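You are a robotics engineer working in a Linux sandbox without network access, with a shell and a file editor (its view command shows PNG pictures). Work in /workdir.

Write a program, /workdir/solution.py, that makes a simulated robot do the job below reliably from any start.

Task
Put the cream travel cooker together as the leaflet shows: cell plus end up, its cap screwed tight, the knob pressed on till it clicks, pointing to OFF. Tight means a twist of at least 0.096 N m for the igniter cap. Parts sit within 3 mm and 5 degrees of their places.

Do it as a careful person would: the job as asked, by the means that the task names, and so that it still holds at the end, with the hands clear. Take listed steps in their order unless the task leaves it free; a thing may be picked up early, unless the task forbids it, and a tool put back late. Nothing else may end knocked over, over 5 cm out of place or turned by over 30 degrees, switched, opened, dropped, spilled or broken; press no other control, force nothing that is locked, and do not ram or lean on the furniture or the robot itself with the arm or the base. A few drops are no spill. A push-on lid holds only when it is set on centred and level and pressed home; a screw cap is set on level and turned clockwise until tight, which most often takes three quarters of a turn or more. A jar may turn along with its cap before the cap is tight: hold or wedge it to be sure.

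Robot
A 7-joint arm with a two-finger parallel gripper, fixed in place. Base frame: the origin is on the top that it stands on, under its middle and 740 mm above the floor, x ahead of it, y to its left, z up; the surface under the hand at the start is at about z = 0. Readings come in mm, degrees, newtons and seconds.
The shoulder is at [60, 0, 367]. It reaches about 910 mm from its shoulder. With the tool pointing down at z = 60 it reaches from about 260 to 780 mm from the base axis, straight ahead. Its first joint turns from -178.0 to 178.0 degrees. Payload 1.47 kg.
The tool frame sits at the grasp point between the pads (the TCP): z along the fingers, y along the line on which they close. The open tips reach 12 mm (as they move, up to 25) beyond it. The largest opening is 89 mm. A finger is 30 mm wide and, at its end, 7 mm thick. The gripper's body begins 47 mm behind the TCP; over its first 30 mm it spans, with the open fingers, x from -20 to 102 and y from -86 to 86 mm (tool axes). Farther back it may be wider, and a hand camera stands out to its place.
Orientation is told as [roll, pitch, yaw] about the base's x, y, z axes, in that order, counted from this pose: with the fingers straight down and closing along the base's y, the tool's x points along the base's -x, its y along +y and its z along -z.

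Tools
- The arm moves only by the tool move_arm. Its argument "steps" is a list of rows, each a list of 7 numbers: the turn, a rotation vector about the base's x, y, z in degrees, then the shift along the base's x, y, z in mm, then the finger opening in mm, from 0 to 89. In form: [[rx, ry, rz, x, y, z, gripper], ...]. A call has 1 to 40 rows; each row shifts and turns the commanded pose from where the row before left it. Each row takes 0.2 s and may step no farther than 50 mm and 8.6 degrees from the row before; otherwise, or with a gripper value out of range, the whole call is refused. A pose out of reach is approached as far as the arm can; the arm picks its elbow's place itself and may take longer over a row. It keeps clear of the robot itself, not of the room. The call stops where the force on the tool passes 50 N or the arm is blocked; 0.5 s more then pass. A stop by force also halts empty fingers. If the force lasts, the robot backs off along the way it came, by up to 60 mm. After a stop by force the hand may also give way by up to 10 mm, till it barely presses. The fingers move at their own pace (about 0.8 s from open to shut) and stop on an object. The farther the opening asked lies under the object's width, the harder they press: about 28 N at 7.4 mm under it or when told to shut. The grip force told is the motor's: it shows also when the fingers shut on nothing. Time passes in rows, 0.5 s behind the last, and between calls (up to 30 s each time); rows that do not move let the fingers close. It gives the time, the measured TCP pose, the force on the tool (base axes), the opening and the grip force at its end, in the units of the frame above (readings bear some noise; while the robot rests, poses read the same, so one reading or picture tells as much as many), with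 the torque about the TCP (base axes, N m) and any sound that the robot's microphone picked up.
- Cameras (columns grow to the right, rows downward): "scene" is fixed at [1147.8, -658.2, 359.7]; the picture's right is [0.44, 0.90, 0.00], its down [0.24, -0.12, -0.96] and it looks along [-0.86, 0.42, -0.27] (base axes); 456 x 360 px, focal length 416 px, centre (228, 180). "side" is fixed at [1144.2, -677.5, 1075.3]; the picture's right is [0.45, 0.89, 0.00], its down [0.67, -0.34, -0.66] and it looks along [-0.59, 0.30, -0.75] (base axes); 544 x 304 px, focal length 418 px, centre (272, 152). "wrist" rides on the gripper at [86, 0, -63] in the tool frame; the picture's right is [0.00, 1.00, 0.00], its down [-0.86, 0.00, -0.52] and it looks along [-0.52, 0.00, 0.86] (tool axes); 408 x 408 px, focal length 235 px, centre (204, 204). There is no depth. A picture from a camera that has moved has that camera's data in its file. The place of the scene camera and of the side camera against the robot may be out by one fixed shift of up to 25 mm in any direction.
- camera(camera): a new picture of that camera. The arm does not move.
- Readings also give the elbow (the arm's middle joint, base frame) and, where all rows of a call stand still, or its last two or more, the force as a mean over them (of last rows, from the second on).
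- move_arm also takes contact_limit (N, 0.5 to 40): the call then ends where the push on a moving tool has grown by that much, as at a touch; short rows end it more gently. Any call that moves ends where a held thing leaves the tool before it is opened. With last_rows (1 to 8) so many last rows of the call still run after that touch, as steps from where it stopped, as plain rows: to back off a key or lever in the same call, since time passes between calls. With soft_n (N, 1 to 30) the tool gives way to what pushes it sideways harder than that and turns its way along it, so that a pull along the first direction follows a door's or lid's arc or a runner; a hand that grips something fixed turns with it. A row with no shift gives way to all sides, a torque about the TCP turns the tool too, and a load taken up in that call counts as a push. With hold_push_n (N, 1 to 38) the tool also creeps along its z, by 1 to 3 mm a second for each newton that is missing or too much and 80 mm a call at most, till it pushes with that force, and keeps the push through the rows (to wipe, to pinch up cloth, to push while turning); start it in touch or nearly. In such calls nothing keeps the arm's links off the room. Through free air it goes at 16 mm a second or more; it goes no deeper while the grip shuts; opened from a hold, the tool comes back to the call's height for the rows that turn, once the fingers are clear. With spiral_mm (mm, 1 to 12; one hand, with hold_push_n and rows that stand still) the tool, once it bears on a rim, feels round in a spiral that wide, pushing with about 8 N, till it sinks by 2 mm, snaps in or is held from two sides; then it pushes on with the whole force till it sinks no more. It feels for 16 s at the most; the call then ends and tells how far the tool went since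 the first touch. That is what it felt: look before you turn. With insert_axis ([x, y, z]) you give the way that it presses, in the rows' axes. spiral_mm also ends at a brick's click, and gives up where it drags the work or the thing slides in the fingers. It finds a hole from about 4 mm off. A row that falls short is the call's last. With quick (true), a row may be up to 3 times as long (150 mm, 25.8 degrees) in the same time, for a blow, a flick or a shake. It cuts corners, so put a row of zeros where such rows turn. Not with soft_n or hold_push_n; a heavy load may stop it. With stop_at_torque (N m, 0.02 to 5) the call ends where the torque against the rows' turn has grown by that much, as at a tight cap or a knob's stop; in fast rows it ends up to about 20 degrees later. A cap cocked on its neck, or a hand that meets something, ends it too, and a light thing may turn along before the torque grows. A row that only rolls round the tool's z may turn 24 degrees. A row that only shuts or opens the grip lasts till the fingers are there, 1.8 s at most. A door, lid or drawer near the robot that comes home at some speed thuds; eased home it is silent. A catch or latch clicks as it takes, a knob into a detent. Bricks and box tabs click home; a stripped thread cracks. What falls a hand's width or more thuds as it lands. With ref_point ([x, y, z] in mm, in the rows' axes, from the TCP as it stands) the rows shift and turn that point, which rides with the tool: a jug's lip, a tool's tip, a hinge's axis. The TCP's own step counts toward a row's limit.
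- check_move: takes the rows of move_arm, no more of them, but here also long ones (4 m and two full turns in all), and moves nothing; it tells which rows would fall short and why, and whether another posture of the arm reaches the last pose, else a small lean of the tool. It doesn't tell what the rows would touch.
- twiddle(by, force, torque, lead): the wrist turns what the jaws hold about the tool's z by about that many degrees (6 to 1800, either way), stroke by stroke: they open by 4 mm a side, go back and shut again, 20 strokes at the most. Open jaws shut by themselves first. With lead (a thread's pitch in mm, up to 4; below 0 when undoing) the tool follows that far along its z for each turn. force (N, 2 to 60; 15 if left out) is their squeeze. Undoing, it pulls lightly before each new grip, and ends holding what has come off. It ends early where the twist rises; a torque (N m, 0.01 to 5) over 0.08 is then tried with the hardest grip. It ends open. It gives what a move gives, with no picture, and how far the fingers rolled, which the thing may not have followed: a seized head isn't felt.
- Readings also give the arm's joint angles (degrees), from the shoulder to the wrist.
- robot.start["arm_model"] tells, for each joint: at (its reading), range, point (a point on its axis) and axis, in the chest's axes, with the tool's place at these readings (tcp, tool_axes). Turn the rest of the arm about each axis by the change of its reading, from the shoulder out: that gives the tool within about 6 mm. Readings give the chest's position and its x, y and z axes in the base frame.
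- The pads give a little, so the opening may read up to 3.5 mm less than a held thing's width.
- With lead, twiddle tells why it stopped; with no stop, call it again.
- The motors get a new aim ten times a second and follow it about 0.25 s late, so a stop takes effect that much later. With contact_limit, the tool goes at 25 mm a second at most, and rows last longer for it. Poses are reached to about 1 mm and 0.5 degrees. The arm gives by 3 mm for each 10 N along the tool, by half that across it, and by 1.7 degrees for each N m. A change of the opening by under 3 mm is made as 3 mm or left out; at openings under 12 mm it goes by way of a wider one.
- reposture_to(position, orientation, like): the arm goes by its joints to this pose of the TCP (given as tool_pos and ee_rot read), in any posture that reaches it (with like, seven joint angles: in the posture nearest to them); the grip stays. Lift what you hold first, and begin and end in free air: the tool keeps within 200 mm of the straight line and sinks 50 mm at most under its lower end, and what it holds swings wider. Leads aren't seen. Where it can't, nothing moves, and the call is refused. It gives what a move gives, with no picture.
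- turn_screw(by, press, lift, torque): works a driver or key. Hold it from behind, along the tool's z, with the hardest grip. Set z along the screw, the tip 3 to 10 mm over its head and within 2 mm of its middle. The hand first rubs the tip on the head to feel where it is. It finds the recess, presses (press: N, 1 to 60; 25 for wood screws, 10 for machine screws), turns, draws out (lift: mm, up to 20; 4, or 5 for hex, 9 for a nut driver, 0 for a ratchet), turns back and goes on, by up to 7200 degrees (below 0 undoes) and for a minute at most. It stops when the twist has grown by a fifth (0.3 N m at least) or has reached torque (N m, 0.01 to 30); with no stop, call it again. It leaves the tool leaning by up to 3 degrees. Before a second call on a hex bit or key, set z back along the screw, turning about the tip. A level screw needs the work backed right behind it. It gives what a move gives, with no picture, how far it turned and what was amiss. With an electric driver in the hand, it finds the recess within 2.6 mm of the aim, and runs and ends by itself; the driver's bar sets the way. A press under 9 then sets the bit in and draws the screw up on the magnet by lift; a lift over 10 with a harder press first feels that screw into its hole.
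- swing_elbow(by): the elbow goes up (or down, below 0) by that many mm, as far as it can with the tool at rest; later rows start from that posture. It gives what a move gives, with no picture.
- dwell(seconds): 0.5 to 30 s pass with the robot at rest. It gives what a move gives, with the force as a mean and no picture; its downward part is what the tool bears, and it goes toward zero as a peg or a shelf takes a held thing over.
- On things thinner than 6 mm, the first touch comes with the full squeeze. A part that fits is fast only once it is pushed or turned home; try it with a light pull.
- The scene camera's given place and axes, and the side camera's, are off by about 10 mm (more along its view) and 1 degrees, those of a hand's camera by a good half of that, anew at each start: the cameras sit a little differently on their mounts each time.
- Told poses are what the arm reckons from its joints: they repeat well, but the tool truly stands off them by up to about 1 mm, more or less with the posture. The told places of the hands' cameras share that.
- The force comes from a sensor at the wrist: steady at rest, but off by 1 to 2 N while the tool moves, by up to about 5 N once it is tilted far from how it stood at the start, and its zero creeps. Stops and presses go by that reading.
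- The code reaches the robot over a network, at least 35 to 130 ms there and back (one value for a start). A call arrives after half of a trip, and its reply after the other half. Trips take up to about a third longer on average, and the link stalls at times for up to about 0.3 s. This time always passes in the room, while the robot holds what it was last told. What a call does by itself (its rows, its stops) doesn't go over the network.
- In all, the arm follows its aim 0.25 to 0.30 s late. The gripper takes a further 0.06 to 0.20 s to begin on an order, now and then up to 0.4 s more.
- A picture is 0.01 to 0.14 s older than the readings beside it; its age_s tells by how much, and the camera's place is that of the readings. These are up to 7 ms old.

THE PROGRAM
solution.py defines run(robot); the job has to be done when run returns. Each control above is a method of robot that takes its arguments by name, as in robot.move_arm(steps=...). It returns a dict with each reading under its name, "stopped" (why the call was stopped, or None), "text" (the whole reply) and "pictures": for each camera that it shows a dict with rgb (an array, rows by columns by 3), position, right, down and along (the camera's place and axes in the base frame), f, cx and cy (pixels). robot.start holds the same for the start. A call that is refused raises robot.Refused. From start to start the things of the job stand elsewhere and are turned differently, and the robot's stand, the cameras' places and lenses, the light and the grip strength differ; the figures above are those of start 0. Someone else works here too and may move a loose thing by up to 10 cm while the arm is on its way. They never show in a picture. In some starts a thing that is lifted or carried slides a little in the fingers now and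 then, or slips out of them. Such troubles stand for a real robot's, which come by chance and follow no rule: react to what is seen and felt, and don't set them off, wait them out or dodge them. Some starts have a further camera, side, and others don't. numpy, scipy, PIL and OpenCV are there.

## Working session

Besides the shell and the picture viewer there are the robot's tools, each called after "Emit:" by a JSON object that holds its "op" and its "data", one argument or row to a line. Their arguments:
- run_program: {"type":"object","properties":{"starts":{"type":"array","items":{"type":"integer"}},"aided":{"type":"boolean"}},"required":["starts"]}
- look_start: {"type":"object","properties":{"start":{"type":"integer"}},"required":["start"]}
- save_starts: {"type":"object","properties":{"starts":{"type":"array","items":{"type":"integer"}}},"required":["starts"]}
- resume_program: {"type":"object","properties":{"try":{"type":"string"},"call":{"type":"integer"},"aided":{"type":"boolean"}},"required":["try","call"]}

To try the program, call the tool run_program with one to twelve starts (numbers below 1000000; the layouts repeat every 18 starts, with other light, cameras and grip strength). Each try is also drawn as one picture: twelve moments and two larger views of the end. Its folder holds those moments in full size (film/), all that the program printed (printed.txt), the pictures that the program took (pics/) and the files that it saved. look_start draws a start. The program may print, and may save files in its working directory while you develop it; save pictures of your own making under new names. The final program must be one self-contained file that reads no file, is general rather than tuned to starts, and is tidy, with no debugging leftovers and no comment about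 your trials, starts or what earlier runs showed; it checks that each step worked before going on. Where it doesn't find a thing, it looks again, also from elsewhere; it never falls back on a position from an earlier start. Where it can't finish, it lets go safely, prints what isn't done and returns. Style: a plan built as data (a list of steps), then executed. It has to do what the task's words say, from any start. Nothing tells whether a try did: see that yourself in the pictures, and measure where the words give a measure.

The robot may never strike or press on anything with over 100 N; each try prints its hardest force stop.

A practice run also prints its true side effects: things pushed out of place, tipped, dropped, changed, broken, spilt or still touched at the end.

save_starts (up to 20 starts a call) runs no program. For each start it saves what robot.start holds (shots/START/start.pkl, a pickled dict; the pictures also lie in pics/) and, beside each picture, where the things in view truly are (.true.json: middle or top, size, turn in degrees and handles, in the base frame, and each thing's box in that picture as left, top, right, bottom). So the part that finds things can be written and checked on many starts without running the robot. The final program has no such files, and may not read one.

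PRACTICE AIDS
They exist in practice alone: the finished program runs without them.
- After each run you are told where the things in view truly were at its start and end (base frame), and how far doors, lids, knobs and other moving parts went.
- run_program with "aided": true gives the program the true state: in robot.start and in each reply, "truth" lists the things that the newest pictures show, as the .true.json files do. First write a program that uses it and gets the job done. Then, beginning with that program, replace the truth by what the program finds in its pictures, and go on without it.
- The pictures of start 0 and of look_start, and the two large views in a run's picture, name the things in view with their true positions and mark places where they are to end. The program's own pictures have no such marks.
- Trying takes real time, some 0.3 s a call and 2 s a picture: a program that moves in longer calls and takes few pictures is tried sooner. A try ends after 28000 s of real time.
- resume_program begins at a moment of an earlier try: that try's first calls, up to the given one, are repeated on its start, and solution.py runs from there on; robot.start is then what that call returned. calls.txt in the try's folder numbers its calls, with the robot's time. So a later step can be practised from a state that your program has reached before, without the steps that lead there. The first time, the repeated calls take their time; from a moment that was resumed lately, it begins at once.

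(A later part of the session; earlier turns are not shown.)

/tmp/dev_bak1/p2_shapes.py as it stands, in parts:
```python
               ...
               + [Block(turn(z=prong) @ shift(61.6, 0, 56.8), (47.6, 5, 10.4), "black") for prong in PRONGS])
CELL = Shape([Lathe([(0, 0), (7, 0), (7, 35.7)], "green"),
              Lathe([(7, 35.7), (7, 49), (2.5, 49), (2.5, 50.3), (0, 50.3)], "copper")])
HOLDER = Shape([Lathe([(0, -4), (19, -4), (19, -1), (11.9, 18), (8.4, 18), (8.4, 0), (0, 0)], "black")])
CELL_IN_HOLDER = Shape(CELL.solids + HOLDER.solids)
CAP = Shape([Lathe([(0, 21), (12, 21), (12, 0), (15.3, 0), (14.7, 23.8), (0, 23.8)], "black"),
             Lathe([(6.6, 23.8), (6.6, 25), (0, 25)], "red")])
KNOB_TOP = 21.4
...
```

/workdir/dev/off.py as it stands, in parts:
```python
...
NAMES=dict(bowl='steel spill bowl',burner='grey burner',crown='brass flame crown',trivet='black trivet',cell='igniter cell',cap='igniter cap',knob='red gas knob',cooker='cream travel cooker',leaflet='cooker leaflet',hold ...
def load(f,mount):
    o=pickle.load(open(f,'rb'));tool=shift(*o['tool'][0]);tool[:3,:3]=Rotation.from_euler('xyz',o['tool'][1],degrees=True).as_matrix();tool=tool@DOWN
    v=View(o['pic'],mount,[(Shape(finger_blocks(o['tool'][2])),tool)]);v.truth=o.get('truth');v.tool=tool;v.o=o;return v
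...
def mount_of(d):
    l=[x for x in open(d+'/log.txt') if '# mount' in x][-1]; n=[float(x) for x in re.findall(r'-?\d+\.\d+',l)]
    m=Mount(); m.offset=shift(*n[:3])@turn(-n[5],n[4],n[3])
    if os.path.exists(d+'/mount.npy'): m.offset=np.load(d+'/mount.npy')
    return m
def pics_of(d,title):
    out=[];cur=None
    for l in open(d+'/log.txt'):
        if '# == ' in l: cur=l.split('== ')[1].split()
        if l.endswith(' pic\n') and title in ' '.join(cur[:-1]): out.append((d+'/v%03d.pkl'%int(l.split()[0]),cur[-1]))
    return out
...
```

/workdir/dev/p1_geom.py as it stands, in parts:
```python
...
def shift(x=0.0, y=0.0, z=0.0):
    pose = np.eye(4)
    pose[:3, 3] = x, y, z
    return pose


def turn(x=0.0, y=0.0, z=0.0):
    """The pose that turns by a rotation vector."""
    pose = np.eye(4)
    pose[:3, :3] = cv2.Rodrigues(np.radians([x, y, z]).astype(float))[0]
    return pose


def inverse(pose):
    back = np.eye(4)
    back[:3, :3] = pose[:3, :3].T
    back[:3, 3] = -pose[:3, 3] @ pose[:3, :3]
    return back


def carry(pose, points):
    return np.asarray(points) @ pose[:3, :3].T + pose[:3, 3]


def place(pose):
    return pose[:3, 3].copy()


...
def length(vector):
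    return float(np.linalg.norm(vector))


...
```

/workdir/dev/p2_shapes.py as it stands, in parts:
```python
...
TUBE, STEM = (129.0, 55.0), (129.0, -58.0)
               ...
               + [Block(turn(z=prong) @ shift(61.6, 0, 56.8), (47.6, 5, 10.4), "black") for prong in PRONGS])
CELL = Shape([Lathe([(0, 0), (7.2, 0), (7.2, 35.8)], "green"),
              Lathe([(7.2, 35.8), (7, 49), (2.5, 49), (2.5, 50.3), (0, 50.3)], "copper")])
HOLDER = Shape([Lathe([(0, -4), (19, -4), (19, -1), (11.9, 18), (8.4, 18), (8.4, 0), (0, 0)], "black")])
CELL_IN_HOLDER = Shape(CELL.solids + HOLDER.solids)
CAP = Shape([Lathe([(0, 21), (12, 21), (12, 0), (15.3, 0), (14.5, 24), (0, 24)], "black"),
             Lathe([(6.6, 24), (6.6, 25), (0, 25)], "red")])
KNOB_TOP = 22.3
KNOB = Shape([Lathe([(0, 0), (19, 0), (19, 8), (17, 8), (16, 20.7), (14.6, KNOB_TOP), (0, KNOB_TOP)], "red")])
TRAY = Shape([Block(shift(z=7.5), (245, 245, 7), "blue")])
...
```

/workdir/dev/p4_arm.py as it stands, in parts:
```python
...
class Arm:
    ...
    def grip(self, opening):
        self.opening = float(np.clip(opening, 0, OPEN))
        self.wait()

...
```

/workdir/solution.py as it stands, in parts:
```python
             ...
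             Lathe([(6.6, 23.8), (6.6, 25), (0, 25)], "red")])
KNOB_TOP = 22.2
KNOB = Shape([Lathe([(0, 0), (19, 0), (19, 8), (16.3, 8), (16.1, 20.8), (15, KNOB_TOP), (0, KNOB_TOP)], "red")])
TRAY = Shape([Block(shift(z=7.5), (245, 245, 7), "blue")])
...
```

View /tmp/m.png

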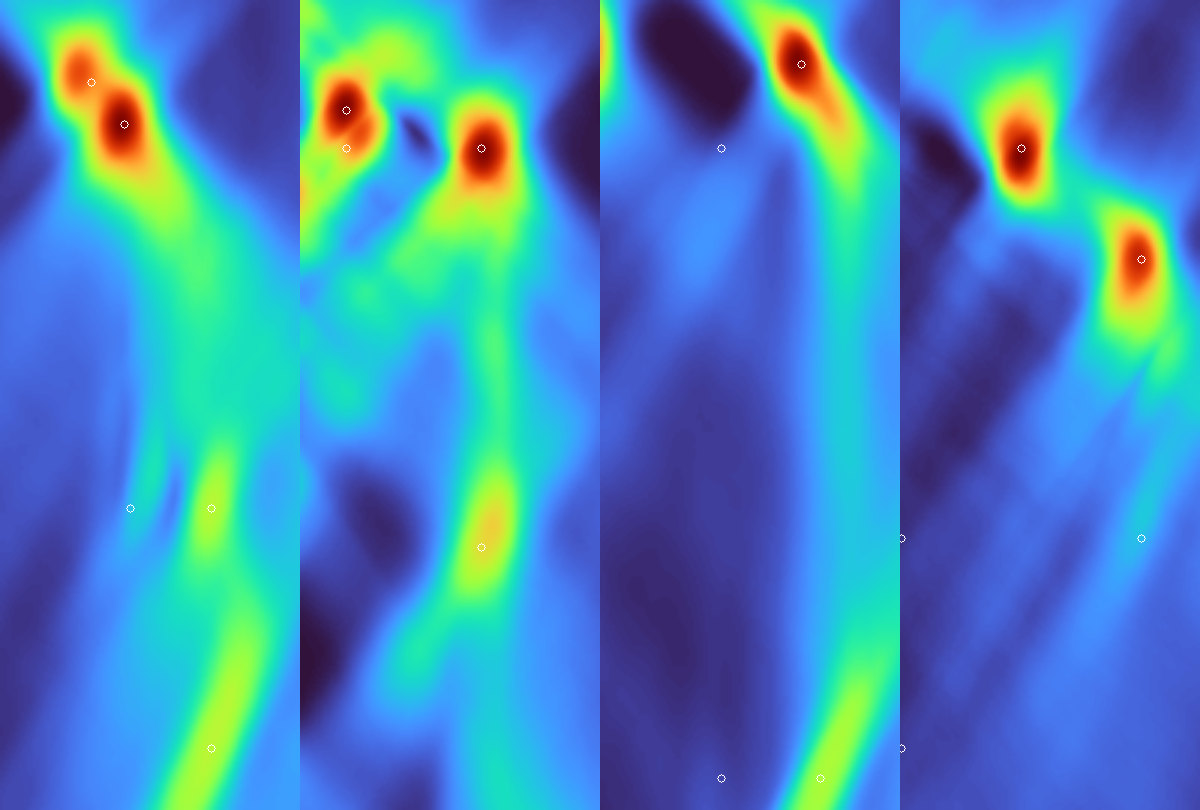

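```bash
cd /workdir && python3 - <<'E'
p='dev/p2_shapes.py'; s=open(p).read()
s=s.replace("KNOB_TOP = 22.2","KNOB_TOP = 22.3").replace("(16.3, 8), (16.1, 20.8), (15, KNOB_TOP)","(17, 8), (16, 20.7), (14.6, KNOB_TOP)")
s=s.replace("(14.7, 23.8), (0, 23.8)","(14.5, 24), (0, 24)").replace("(6.6, 23.8)","(6.6, 24)")
s=s.replace("(7, 0), (7, 35.7)]","(7.2, 0), (7.2, 35.8)]").replace("[(7, 35.7), (7, 49)","[(7.2, 35.8), (7, 49)")
open(p,'w').write(s)
E
cat > /tmp/c.py <<'E'
exec(open('/workdir/dev/off.py').read())
for d in sorted(glob.glob('runs/013_start[12]')+glob.glob('runs/014_*')):
    m=mount_of(d); out=[]
    for name in ['bowl','burner','crown','trivet','cell','cap','knob']:
        first=None; s=''
        for f,a in pics_of(d,name):
            v=load(f,m); w=dict(bowl=4,burner=56,crown=58,trivet=48,cell=14,cap=31,knob=32)[name]
            if abs(v.o['tool'][2]-w)>3: continue
            t=v.truth[NAMES[name]]; c=carry(inverse(v.tool),t['centre'])
            if first is None: first=c; n=0
            n+=1
            if length(c-first)>1.8 and n<=4: s+=' %s%s tilt%d'%(a,np.round(c-first,0),t['tilt'])
        if s: out.append(name+s)
    print(d,'; '.join(out))
E
python3 /tmp/c.py; for s in 3 6 9; do python3 - <<E
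import pickle,glob
f=sorted(glob.glob('runs/014_start$s/v*.pkl'))[-1]; o=pickle.load(open(f,'rb'))
print([ (k,v['centre'],v['tilt']) for k,v in o['truth'].items() if k in ('black trivet','steel spill bowl','brass flame crown')])
E
done; grep -h "# seated" runs/014*/log.txt | awk '{printf "%s;", $0}' | sed 's/   # seated//g' | cut -c1-2500
```

```text
runs/013_start1 
runs/013_start2 
runs/014_start0 bowl seat[ 0. -0.  4.] tilt1 seat[ 0. -2. 12.] tilt4
runs/014_start3 
runs/014_start4 
runs/014_start5 
runs/014_start6 
runs/014_start7 bowl seat[ 1. -0.  8.] tilt1 seat[0. 0. 8.] tilt0; knob seat[ 2. -0.  0.] tilt4 seat[2. 0. 0.] tilt1
runs/014_start8 
runs/014_start9 bowl seat[ 0. -0.  6.] tilt1 seat[ 0. -0.  6.] tilt2
[('steel spill bowl', [603.0, -97.0, 71.0], 0), ('brass flame crown', [603.0, -98.0, 103.0], 0), ('black trivet', [794.0, -305.0, 35.0], 0)]
[('steel spill bowl', [310.0, -17.0, 21.0], 0), ('brass flame crown', [334.0, 96.0, 14.0], 0), ('black trivet', [323.0, -605.0, 35.0], 0)]
[('steel spill bowl', [362.0, -414.0, 71.0], 0), ('brass flame crown', [296.0, -61.0, 14.0], 0), ('black trivet', [320.0, -732.0, 35.0], 0)]
 [0.9 -0.1 0.5] yaw 0.0 zax [-0.3 0.1] ; [0.3 0.1 -0.3] yaw -0.0 zax [0.0 0.0] ; [0.7 0.2 -0.7] yaw -0.0 zax [0.2 0.0] ; [-1.0 -0.7 -0.7] yaw -0.3 zax [-0.4 0.0] ; [-0.1 -0.1 -0.3] yaw 0.0 zax [0.7 -0.4] ; [-0.2 0.3 0.0] yaw 0.0 zax [1.2 -0.6] ; [0.1 0.4 0.4] yaw -1.7 zax [0.5 -1.5] ; [0.2 -0.2 -0.1] yaw 0.0 zax [-0.4 0.8] ; [0.2 -0.2 -0.3] yaw -0.0 zax [0.6 0.6] ; [0.0 -0.6 -0.4] yaw -0.0 zax [0.7 0.2] ; [0.1 0.0 -0.4] yaw 0.0 zax [-0.3 0.4] ; [0.1 0.1 -0.1] yaw -0.0 zax [0.5 0.2] ; [0.4 0.5 -0.6] yaw 0.0 zax [0.1 -0.4] ; [-0.5 -0.6 -1.1] yaw -0.1 zax [0.5 0.2] ; [-0.1 -0.3 0.4] yaw -0.0 zax [0.6 0.3] ; [-0.2 -0.4 0.0] yaw -0.0 zax [1.0 0.8] ;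 [-0.8 -0.1 -1.2] yaw -0.6 zax [0.3 0.6] ; [0.6 0.2 -0.0] yaw 0.0 zax [-0.0 0.2] ; [0.3 -0.3 -0.1] yaw -0.0 zax [0.3 0.1] ; [0.7 -0.5 -0.7] yaw 0.0 zax [0.2 -0.3] ; [0.5 -0.5 -0.6] yaw 0.4 zax [-0.5 0.1] ; [-0.1 -0.4 -0.1] yaw -0.0 zax [0.6 0.3] ; [0.4 -0.3 -0.3] yaw 0.0 zax [-0.9 1.0] ; [-0.8 -1.0 -0.7] yaw 1.8 zax [1.1 0.7] ; [0.7 -0.8 0.3] yaw -0.0 zax [0.3 0.8] ; [-0.9 0.4 0.3] yaw -0.0 zax [0.3 0.0] ; [-0.3 -0.5 -0.4] yaw -0.0 zax [-0.2 -0.3] ; [-2.1 0.0 -0.6] yaw 0.4 zax [-0.4 -0.0] ; [-0.4 0.5 0.6] yaw -0.0 zax [1.0 0.1] ; [0.3 -0.2 0.1] yaw 0.0 zax [-1.0 0.7] ; [1.7 0.1 -0.6] yaw 0.9 zax [-2.0 -1.6] ; [-0.6 -0.3 0.1] yaw 0.0 zax [-0.2 0.3] ; [-0.2 0.2 0.0] yaw -0.0 zax [0.2 0.1] ; [0.9 0.1 -0.4] yaw 0.0 zax [0.0 -0.1] ; [-0.6 -0.5 -0.2] yaw 0.1 zax [-0.6 -0.0] ; [-0.6 -0.0 1.0] yaw -0.0 zax [0.9 0.3] ; [0.1 -0.2 0.4] yaw -0.0 zax [0.1 1.1] ; [1.1 -0.1 -0.8] yaw 0.6 zax [-0.6 0.9] ; [-0.1 -0.4 -0.7] yaw -0.0 zax [0.2 0.4] ; [-0.1 -0.2 -0.4] yaw 0.0 zax [0.3 -0.2] ;
```

```bash
cd /workdir
cat > /tmp/d.py <<'E'
exec(open('/workdir/dev/off.py').read())
import json
for s in range(36):
    T={}
    for f in glob.glob(f'shots/{s}/pics/*.true.json'):
        j=json.load(open(f)); j=j if isinstance(j,list) else j.get('things',j)
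        T.update({t['name']:t for t in j})
    if 'cream travel cooker' not in T: print(s,'-'); continue
    o=pickle.load(open(f'shots/{s}/start.pkl','rb')); sh=np.add(o['chest position'],o['arm_model']['point'][0])
    t=T['cream travel cooker']; c=shift(*t['centre'][:2])@turn(z=t['yaw'])@shift(-33,-11)
    r=lambda p: round(length((np.array(p)[:2]-sh[:2])))
    print(s,sh.round(),'hob',r(place(c)),'tube',r(carry(c,(*TUBE,0))),'stem',r(carry(c,(*STEM,0))),'trivet',r(T['black trivet']['centre']) if 'black trivet' in T else None,'tilts',{k:v['tilt'] for k,v in T.items() if v.get('tilt') and 'leaf' not in k})
E
python3 /tmp/d.py; grep -h "TROUBLE" -B3 runs/014_start{0,5,6}/log.txt | grep -v pic | cut -c1-170 | grep -B3 "moved\|met some"
```

```text
0 [ 60.   0. 367.] hob 389 tube 453 stem 521 trivet 341 tilts {}
1 [ 60.  -0. 367.] hob 519 tube 575 stem 649 trivet 801 tilts {}
2 [ 60.   0. 367.] hob 511 tube 505 stem 399 trivet 760 tilts {}
3 [ 60.  -0. 367.] hob 552 tube 594 stem 676 trivet 796 tilts {}
4 [ 60.   0. 367.] hob 553 tube 413 stem 477 trivet 812 tilts {}
5 [ 60.   0. 367.] hob 563 tube 429 stem 511 trivet 802 tilts {}
6 [ 60.   0. 367.] hob 404 tube 275 stem 371 trivet 660 tilts {}
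7 [ 60.   0. 367.] hob 531 tube 393 stem 465 trivet 766 tilts {}
8 [ 60.   0. 367.] hob 556 tube 524 stem 428 trivet 771 tilts {}
9 [ 60.   0. 367.] hob 512 tube 489 stem 389 trivet 777 tilts {}
10 [ 60.   0. 367.] hob 511 tube 372 stem 441 trivet 739 tilts {}
11 [ 60.   0. 367.] hob 501 tube 363 stem 435 trivet 728 tilts {}
12 [ 60.   0. 367.] hob 497 tube 358 stem 433 trivet 765 tilts {}
13 [ 60.  -0. 367.] hob 501 tube 478 stem 378 trivet 731 tilts {}
14 [ 60.   0. 367.] hob 448 tube 471 stem 561 trivet 337 tilts {}
15 [ 60.   0. 367.] hob 405 tube 538 stem 476 trivet 646 tilts {}
16 [ 60.   0. 367.] hob 587 tube 449 stem 524 trivet 814 tilts {}
17 [ 60.   0. 367.] hob 424 tube 299 stem 397 trivet 660 tilts {}
18 [ 60.   0. 367.] hob 389 tube 454 stem 521 trivet 341 tilts {}
19 -
20 [ 60.  -0. 367.] hob 511 tube 505 stem 399 trivet 760 tilts {}
21 [ 60.  -0. 367.] hob 551 tube 594 stem 676 trivet 796 tilts {}
22 [ 60.   0. 367.] hob 553 tube 413 stem 477 trivet 811 tilts {}
23 [ 60.  -0. 367.] hob 563 tube 429 stem 511 trivet 802 tilts {}
24 [ 60.   0. 367.] hob 404 tube 275 stem 371 trivet 659 tilts {}
25 [ 60.   0. 367.] hob 531 tube 393 stem 465 trivet 766 tilts {}
26 [ 60.   0. 367.] hob 556 tube 524 stem 428 trivet 771 tilts {}
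27 [ 60.   0. 367.] hob 512 tube 489 stem 389 trivet 777 tilts {}
28 [ 60.   0. 367.] hob 511 tube 372 stem 441 trivet 740 tilts {}
29 [ 60.   0. 367.] hob 501 tube 363 stem 435 trivet 728 tilts {}
30 [ 60.   0. 367.] hob 497 tube 359 stem 433 trivet 765 tilts {}
31 [ 60.   0. 367.] hob 501 tube 478 stem 378 trivet 732 tilts {}
32 [ 60.  -0. 367.] hob 448 tube 470 stem 561 trivet 337 tilts {}
33 [ 60.  -0. 367.] hob 405 tube 538 stem 476 trivet 646 tilts {}
34 [ 60.   0. 367.] hob 587 tube 449 stem 524 trivet 814 tilts {}
35 [ 60.  -0. 367.] hob 424 tube 299 stem 397 trivet 660 tilts {}
   # bowl [566.0 -271.2 3.7] yaw -0.0 zax [-0.0 0.0] 0.10   ERR [16.0 35.8 -0.3] yaw -0.0 true tilt 0
   # bowl [548.6 -305.5 3.7] yaw 0.0 zax [-0.0 0.0] 0.71   ERR [-1.4 1.5 -0.3] yaw 0.0 true tilt 0
   # TROUBLE the bowl has moved
--
--
   # knob [0.0 0.0 0.0] yaw 0.0 zax [0.0 0.0] 0.00   ERR [-303.0 -127.0 -4.0] yaw 168.0 true tilt 0
   # knob [303.9 126.2 4.0] yaw -175.4 zax [-0.0 -0.0] 0.65   ERR [0.9 -0.8 -0.0] yaw -7.4 true tilt 0
   # TROUBLE the knob has moved
--
   # bowl [265.8 -26.5 3.9] yaw -0.0 zax [-0.0 0.0]    ERR [-0.2 -0.5 -0.1] yaw -86.0 true tilt 0
30 t82 3x[0 0 0 0] g22  -> [265.6 -85.5 100.9] [0.2 0.0 -180.0] F[0.4 0.0 0.3] T[0.00 0.05 0.00] gap 22.1/0 q [34 177 -40] el663 
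31 t83 13x[-0 0 0 -50] g22 {'contact_limit': 5} -> [266.3 -85.7 83.7] [0.1 0.0 -180.0] F[0.0 0.2 0.1] T[-0.02 0.00 0.01] gap 22.1/0 q [37 177 -35] el662 !! stopped in row
   # TROUBLE the fingers met something beside the bowl
```

```bash
cd /workdir && sed -n '/== bowl pick/,/== bowl seat/p' runs/014_start6/log.txt | grep -v "pic$" | cut -c1-300 | head -24; sed -n '31p' runs/014_start6/calls.txt | cut -c1-300; python3 - <<'E'
import pickle
o=pickle.load(open('/workdir/shots/6/start.pkl','rb'));print(o['arm_model']); print(o['text'][-600:])
E
```

```text
   # == bowl pick
   # grasp [266.2 -86.0 51.1] yaw -0.0 zax [0.0 -0.0] 0.07 22.65
26 t77 8x[8 -91 -46 -104] g89  -> [266.2 -85.7 146.4] [0.2 -0.1 -179.9] F[0.4 0.2 0.1] T[-0.02 0.05 0.00] gap 88.8/0 q [35 177 -43] el640 
   # bowl [265.8 -26.5 4.0] yaw -0.0 zax [-0.0 0.0] 0.79   ERR [-0.2 -0.5 -0.0] yaw -86.0 true tilt 0
   # grasp [265.8 -85.5 51.1] yaw -0.0 zax [0.0 -0.0] 0.07 22.58
28 t79 4x[-0 -0 0 -45] g89  -> [265.5 -85.4 100.9] [0.1 0.0 -180.0] F[0.3 -0.1 0.2] T[0.02 0.05 0.00] gap 88.8/0 q [34 177 -40] el663 
   # bowl [265.9 -26.5 4.0] yaw 0.0 zax [-0.0 0.0] 0.74   ERR [-0.1 -0.5 -0.0] yaw -86.0 true tilt 0
   # bowl [265.8 -26.5 3.9] yaw -0.0 zax [-0.0 0.0]    ERR [-0.2 -0.5 -0.1] yaw -86.0 true tilt 0
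30 t82 3x[0 0 0 0] g22  -> [265.6 -85.5 100.9] [0.2 0.0 -180.0] F[0.4 0.0 0.3] T[0.00 0.05 0.00] gap 22.1/0 q [34 177 -40] el663 
31 t83 13x[-0 0 0 -50] g22 {'contact_limit': 5} -> [266.3 -85.7 83.7] [0.1 0.0 -180.0] F[0.0 0.2 0.1] T[-0.02 0.00 0.01] gap 22.1/0 q [37 177 -35] el662 !! stopped in row 6: the arm was blocked (arm near the robot's body); the commanded pose is now the measured one
   # TROUBLE the fingers met something beside the bowl
32 t85 7x[0 0 0 40] g22  -> [266.0 -85.5 123.3] [0.2 0.0 -180.0] F[0.1 -0.1 -0.2] T[0.01 0.02 0.00] gap 22.1/0 q [32 177 -40] el656 
   # == bowl pick
   # grasp [265.8 -85.5 51.0] yaw -0.0 zax [0.0 -0.0] 0.07 22.57
33 t87 3x[-0 -0 0 23] g89  -> [266.1 -86.1 146.2] [0.0 -0.1 -180.0] F[0.1 0.0 0.0] T[0.00 0.03 0.00] gap 88.8/0 q [30 177 -40] el643 
   # bowl [265.6 -26.6 3.9] yaw 0.0 zax [-0.0 0.0] 0.78   ERR [-0.4 -0.6 -0.1] yaw -86.0 true tilt 0
   # grasp [280.9 30.4 51.0] yaw -15.0 zax [0.0 -0.0] 0.07 -22.82
35 t90 7x[-15 15 116 -45] g89  -> [280.8 30.4 101.0] [-0.1 0.3 165.0] F[0.1 -0.1 0.0] T[0.02 0.02 -0.01] gap 88.8/0 q [33 177 5] el663 
   # bowl [265.6 -26.4 3.9] yaw -0.0 zax [-0.0 0.0] 0.71   ERR [-0.4 -0.4 -0.1] yaw -86.0 true tilt 0
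   # bowl [265.5 -26.4 3.8] yaw -0.0 zax [-0.0 0.0]    ERR [-0.5 -0.4 -0.2] yaw -86.0 true tilt 0
37 t93 3x[0 0 0 0] g22  -> [281.0 30.3 101.1] [-0.1 0.3 165.0] F[0.2 -0.2 0.1] T[0.03 0.03 0.00] gap 22.1/0 q [33 177 5] el663 
38 t96 13x[-0 -0 0 -50] g22 {'contact_limit': 5} -> [281.3 30.2 50.9] [-0.1 0.2 165.0] F[0.0 0.1 0.1] T[-0.01 0.01 0.00] gap 22.1/0 q [-17 169 73] el641 
   # bowl [265.2 -26.4 3.8] yaw -0.0 zax [-0.0 0.0] 0.72   ERR [-0.8 -0.4 -0.2] yaw -86.0 true tilt 0
40 t98 3x[0 0 0 0] g0  -> [280.8 30.9 50.7] [0.2 -0.1 165.0] F[0.3 0.4 0.1] T[-0.06 0.04 0.00] gap 4.8/27 q [-14 169 72] el642 
31 83.3 s move_arm
{'at': [-88.41, -16.46, 4.56, 127.49, 1.4, 68.93, 95.48], 'range': [[-175.0, 175.0], [-116.0, 118.0], [-175.0, 175.0], [-3.0, 181.0], [-175.0, 175.0], [-95.0, 178.0], [-175.0, 175.0]], 'point': [[60.0, 0.0, 0.0], [60.0, 0.0, 0.0], [57.7, 83.0, 281.0], [63.3, 32.9, 295.9], [98.2, -312.7, 245.0], [98.2, -312.7, 245.0], [105.5, -388.4, 148.0]], 'axis': [[0.0, 0.0, 1.0], [0.9996, 0.0277, 0.0], [-0.0078, 0.2833, 0.959], [0.9943, 0.1038, -0.0225], [0.0889, -0.9289, -0.3596], [0.9955, 0.0951, 0.0003], [0.0003, 0.0002, -1.0]], 'slides': [False, False, False, False, False, False, False], 'tcp': [105.5, -388.4, -1.8], 'tool_axes': [[-1.0, 0.0005, -0.0003], [0.0005, 1.0, 0.0002], [0.0003, 0.0002, -1.0]]}
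time: 0.0
tool_pos: [105.4, -388.4, 365.2]
ee_rot: [0.0, 0.0, 0.0]
ft_force: [0.0, 0.0, 0.0]
wrist_torque: [0.0, 0.0, 0.0]
finger_gap: 88.8
grasp_force: 0.1
joint angles: [-88.4, -16.5, 4.6, 127.5, 1.4, 68.9, 95.5]
elbow: [63.0, 32.9, 663.1]
chest position: [0.0, 0.1, 367.0]
chest axes: [[1.0, 0.0, 0.0], [0.0, 1.0, 0.0], [0.0, 0.0, 1.0]]
```

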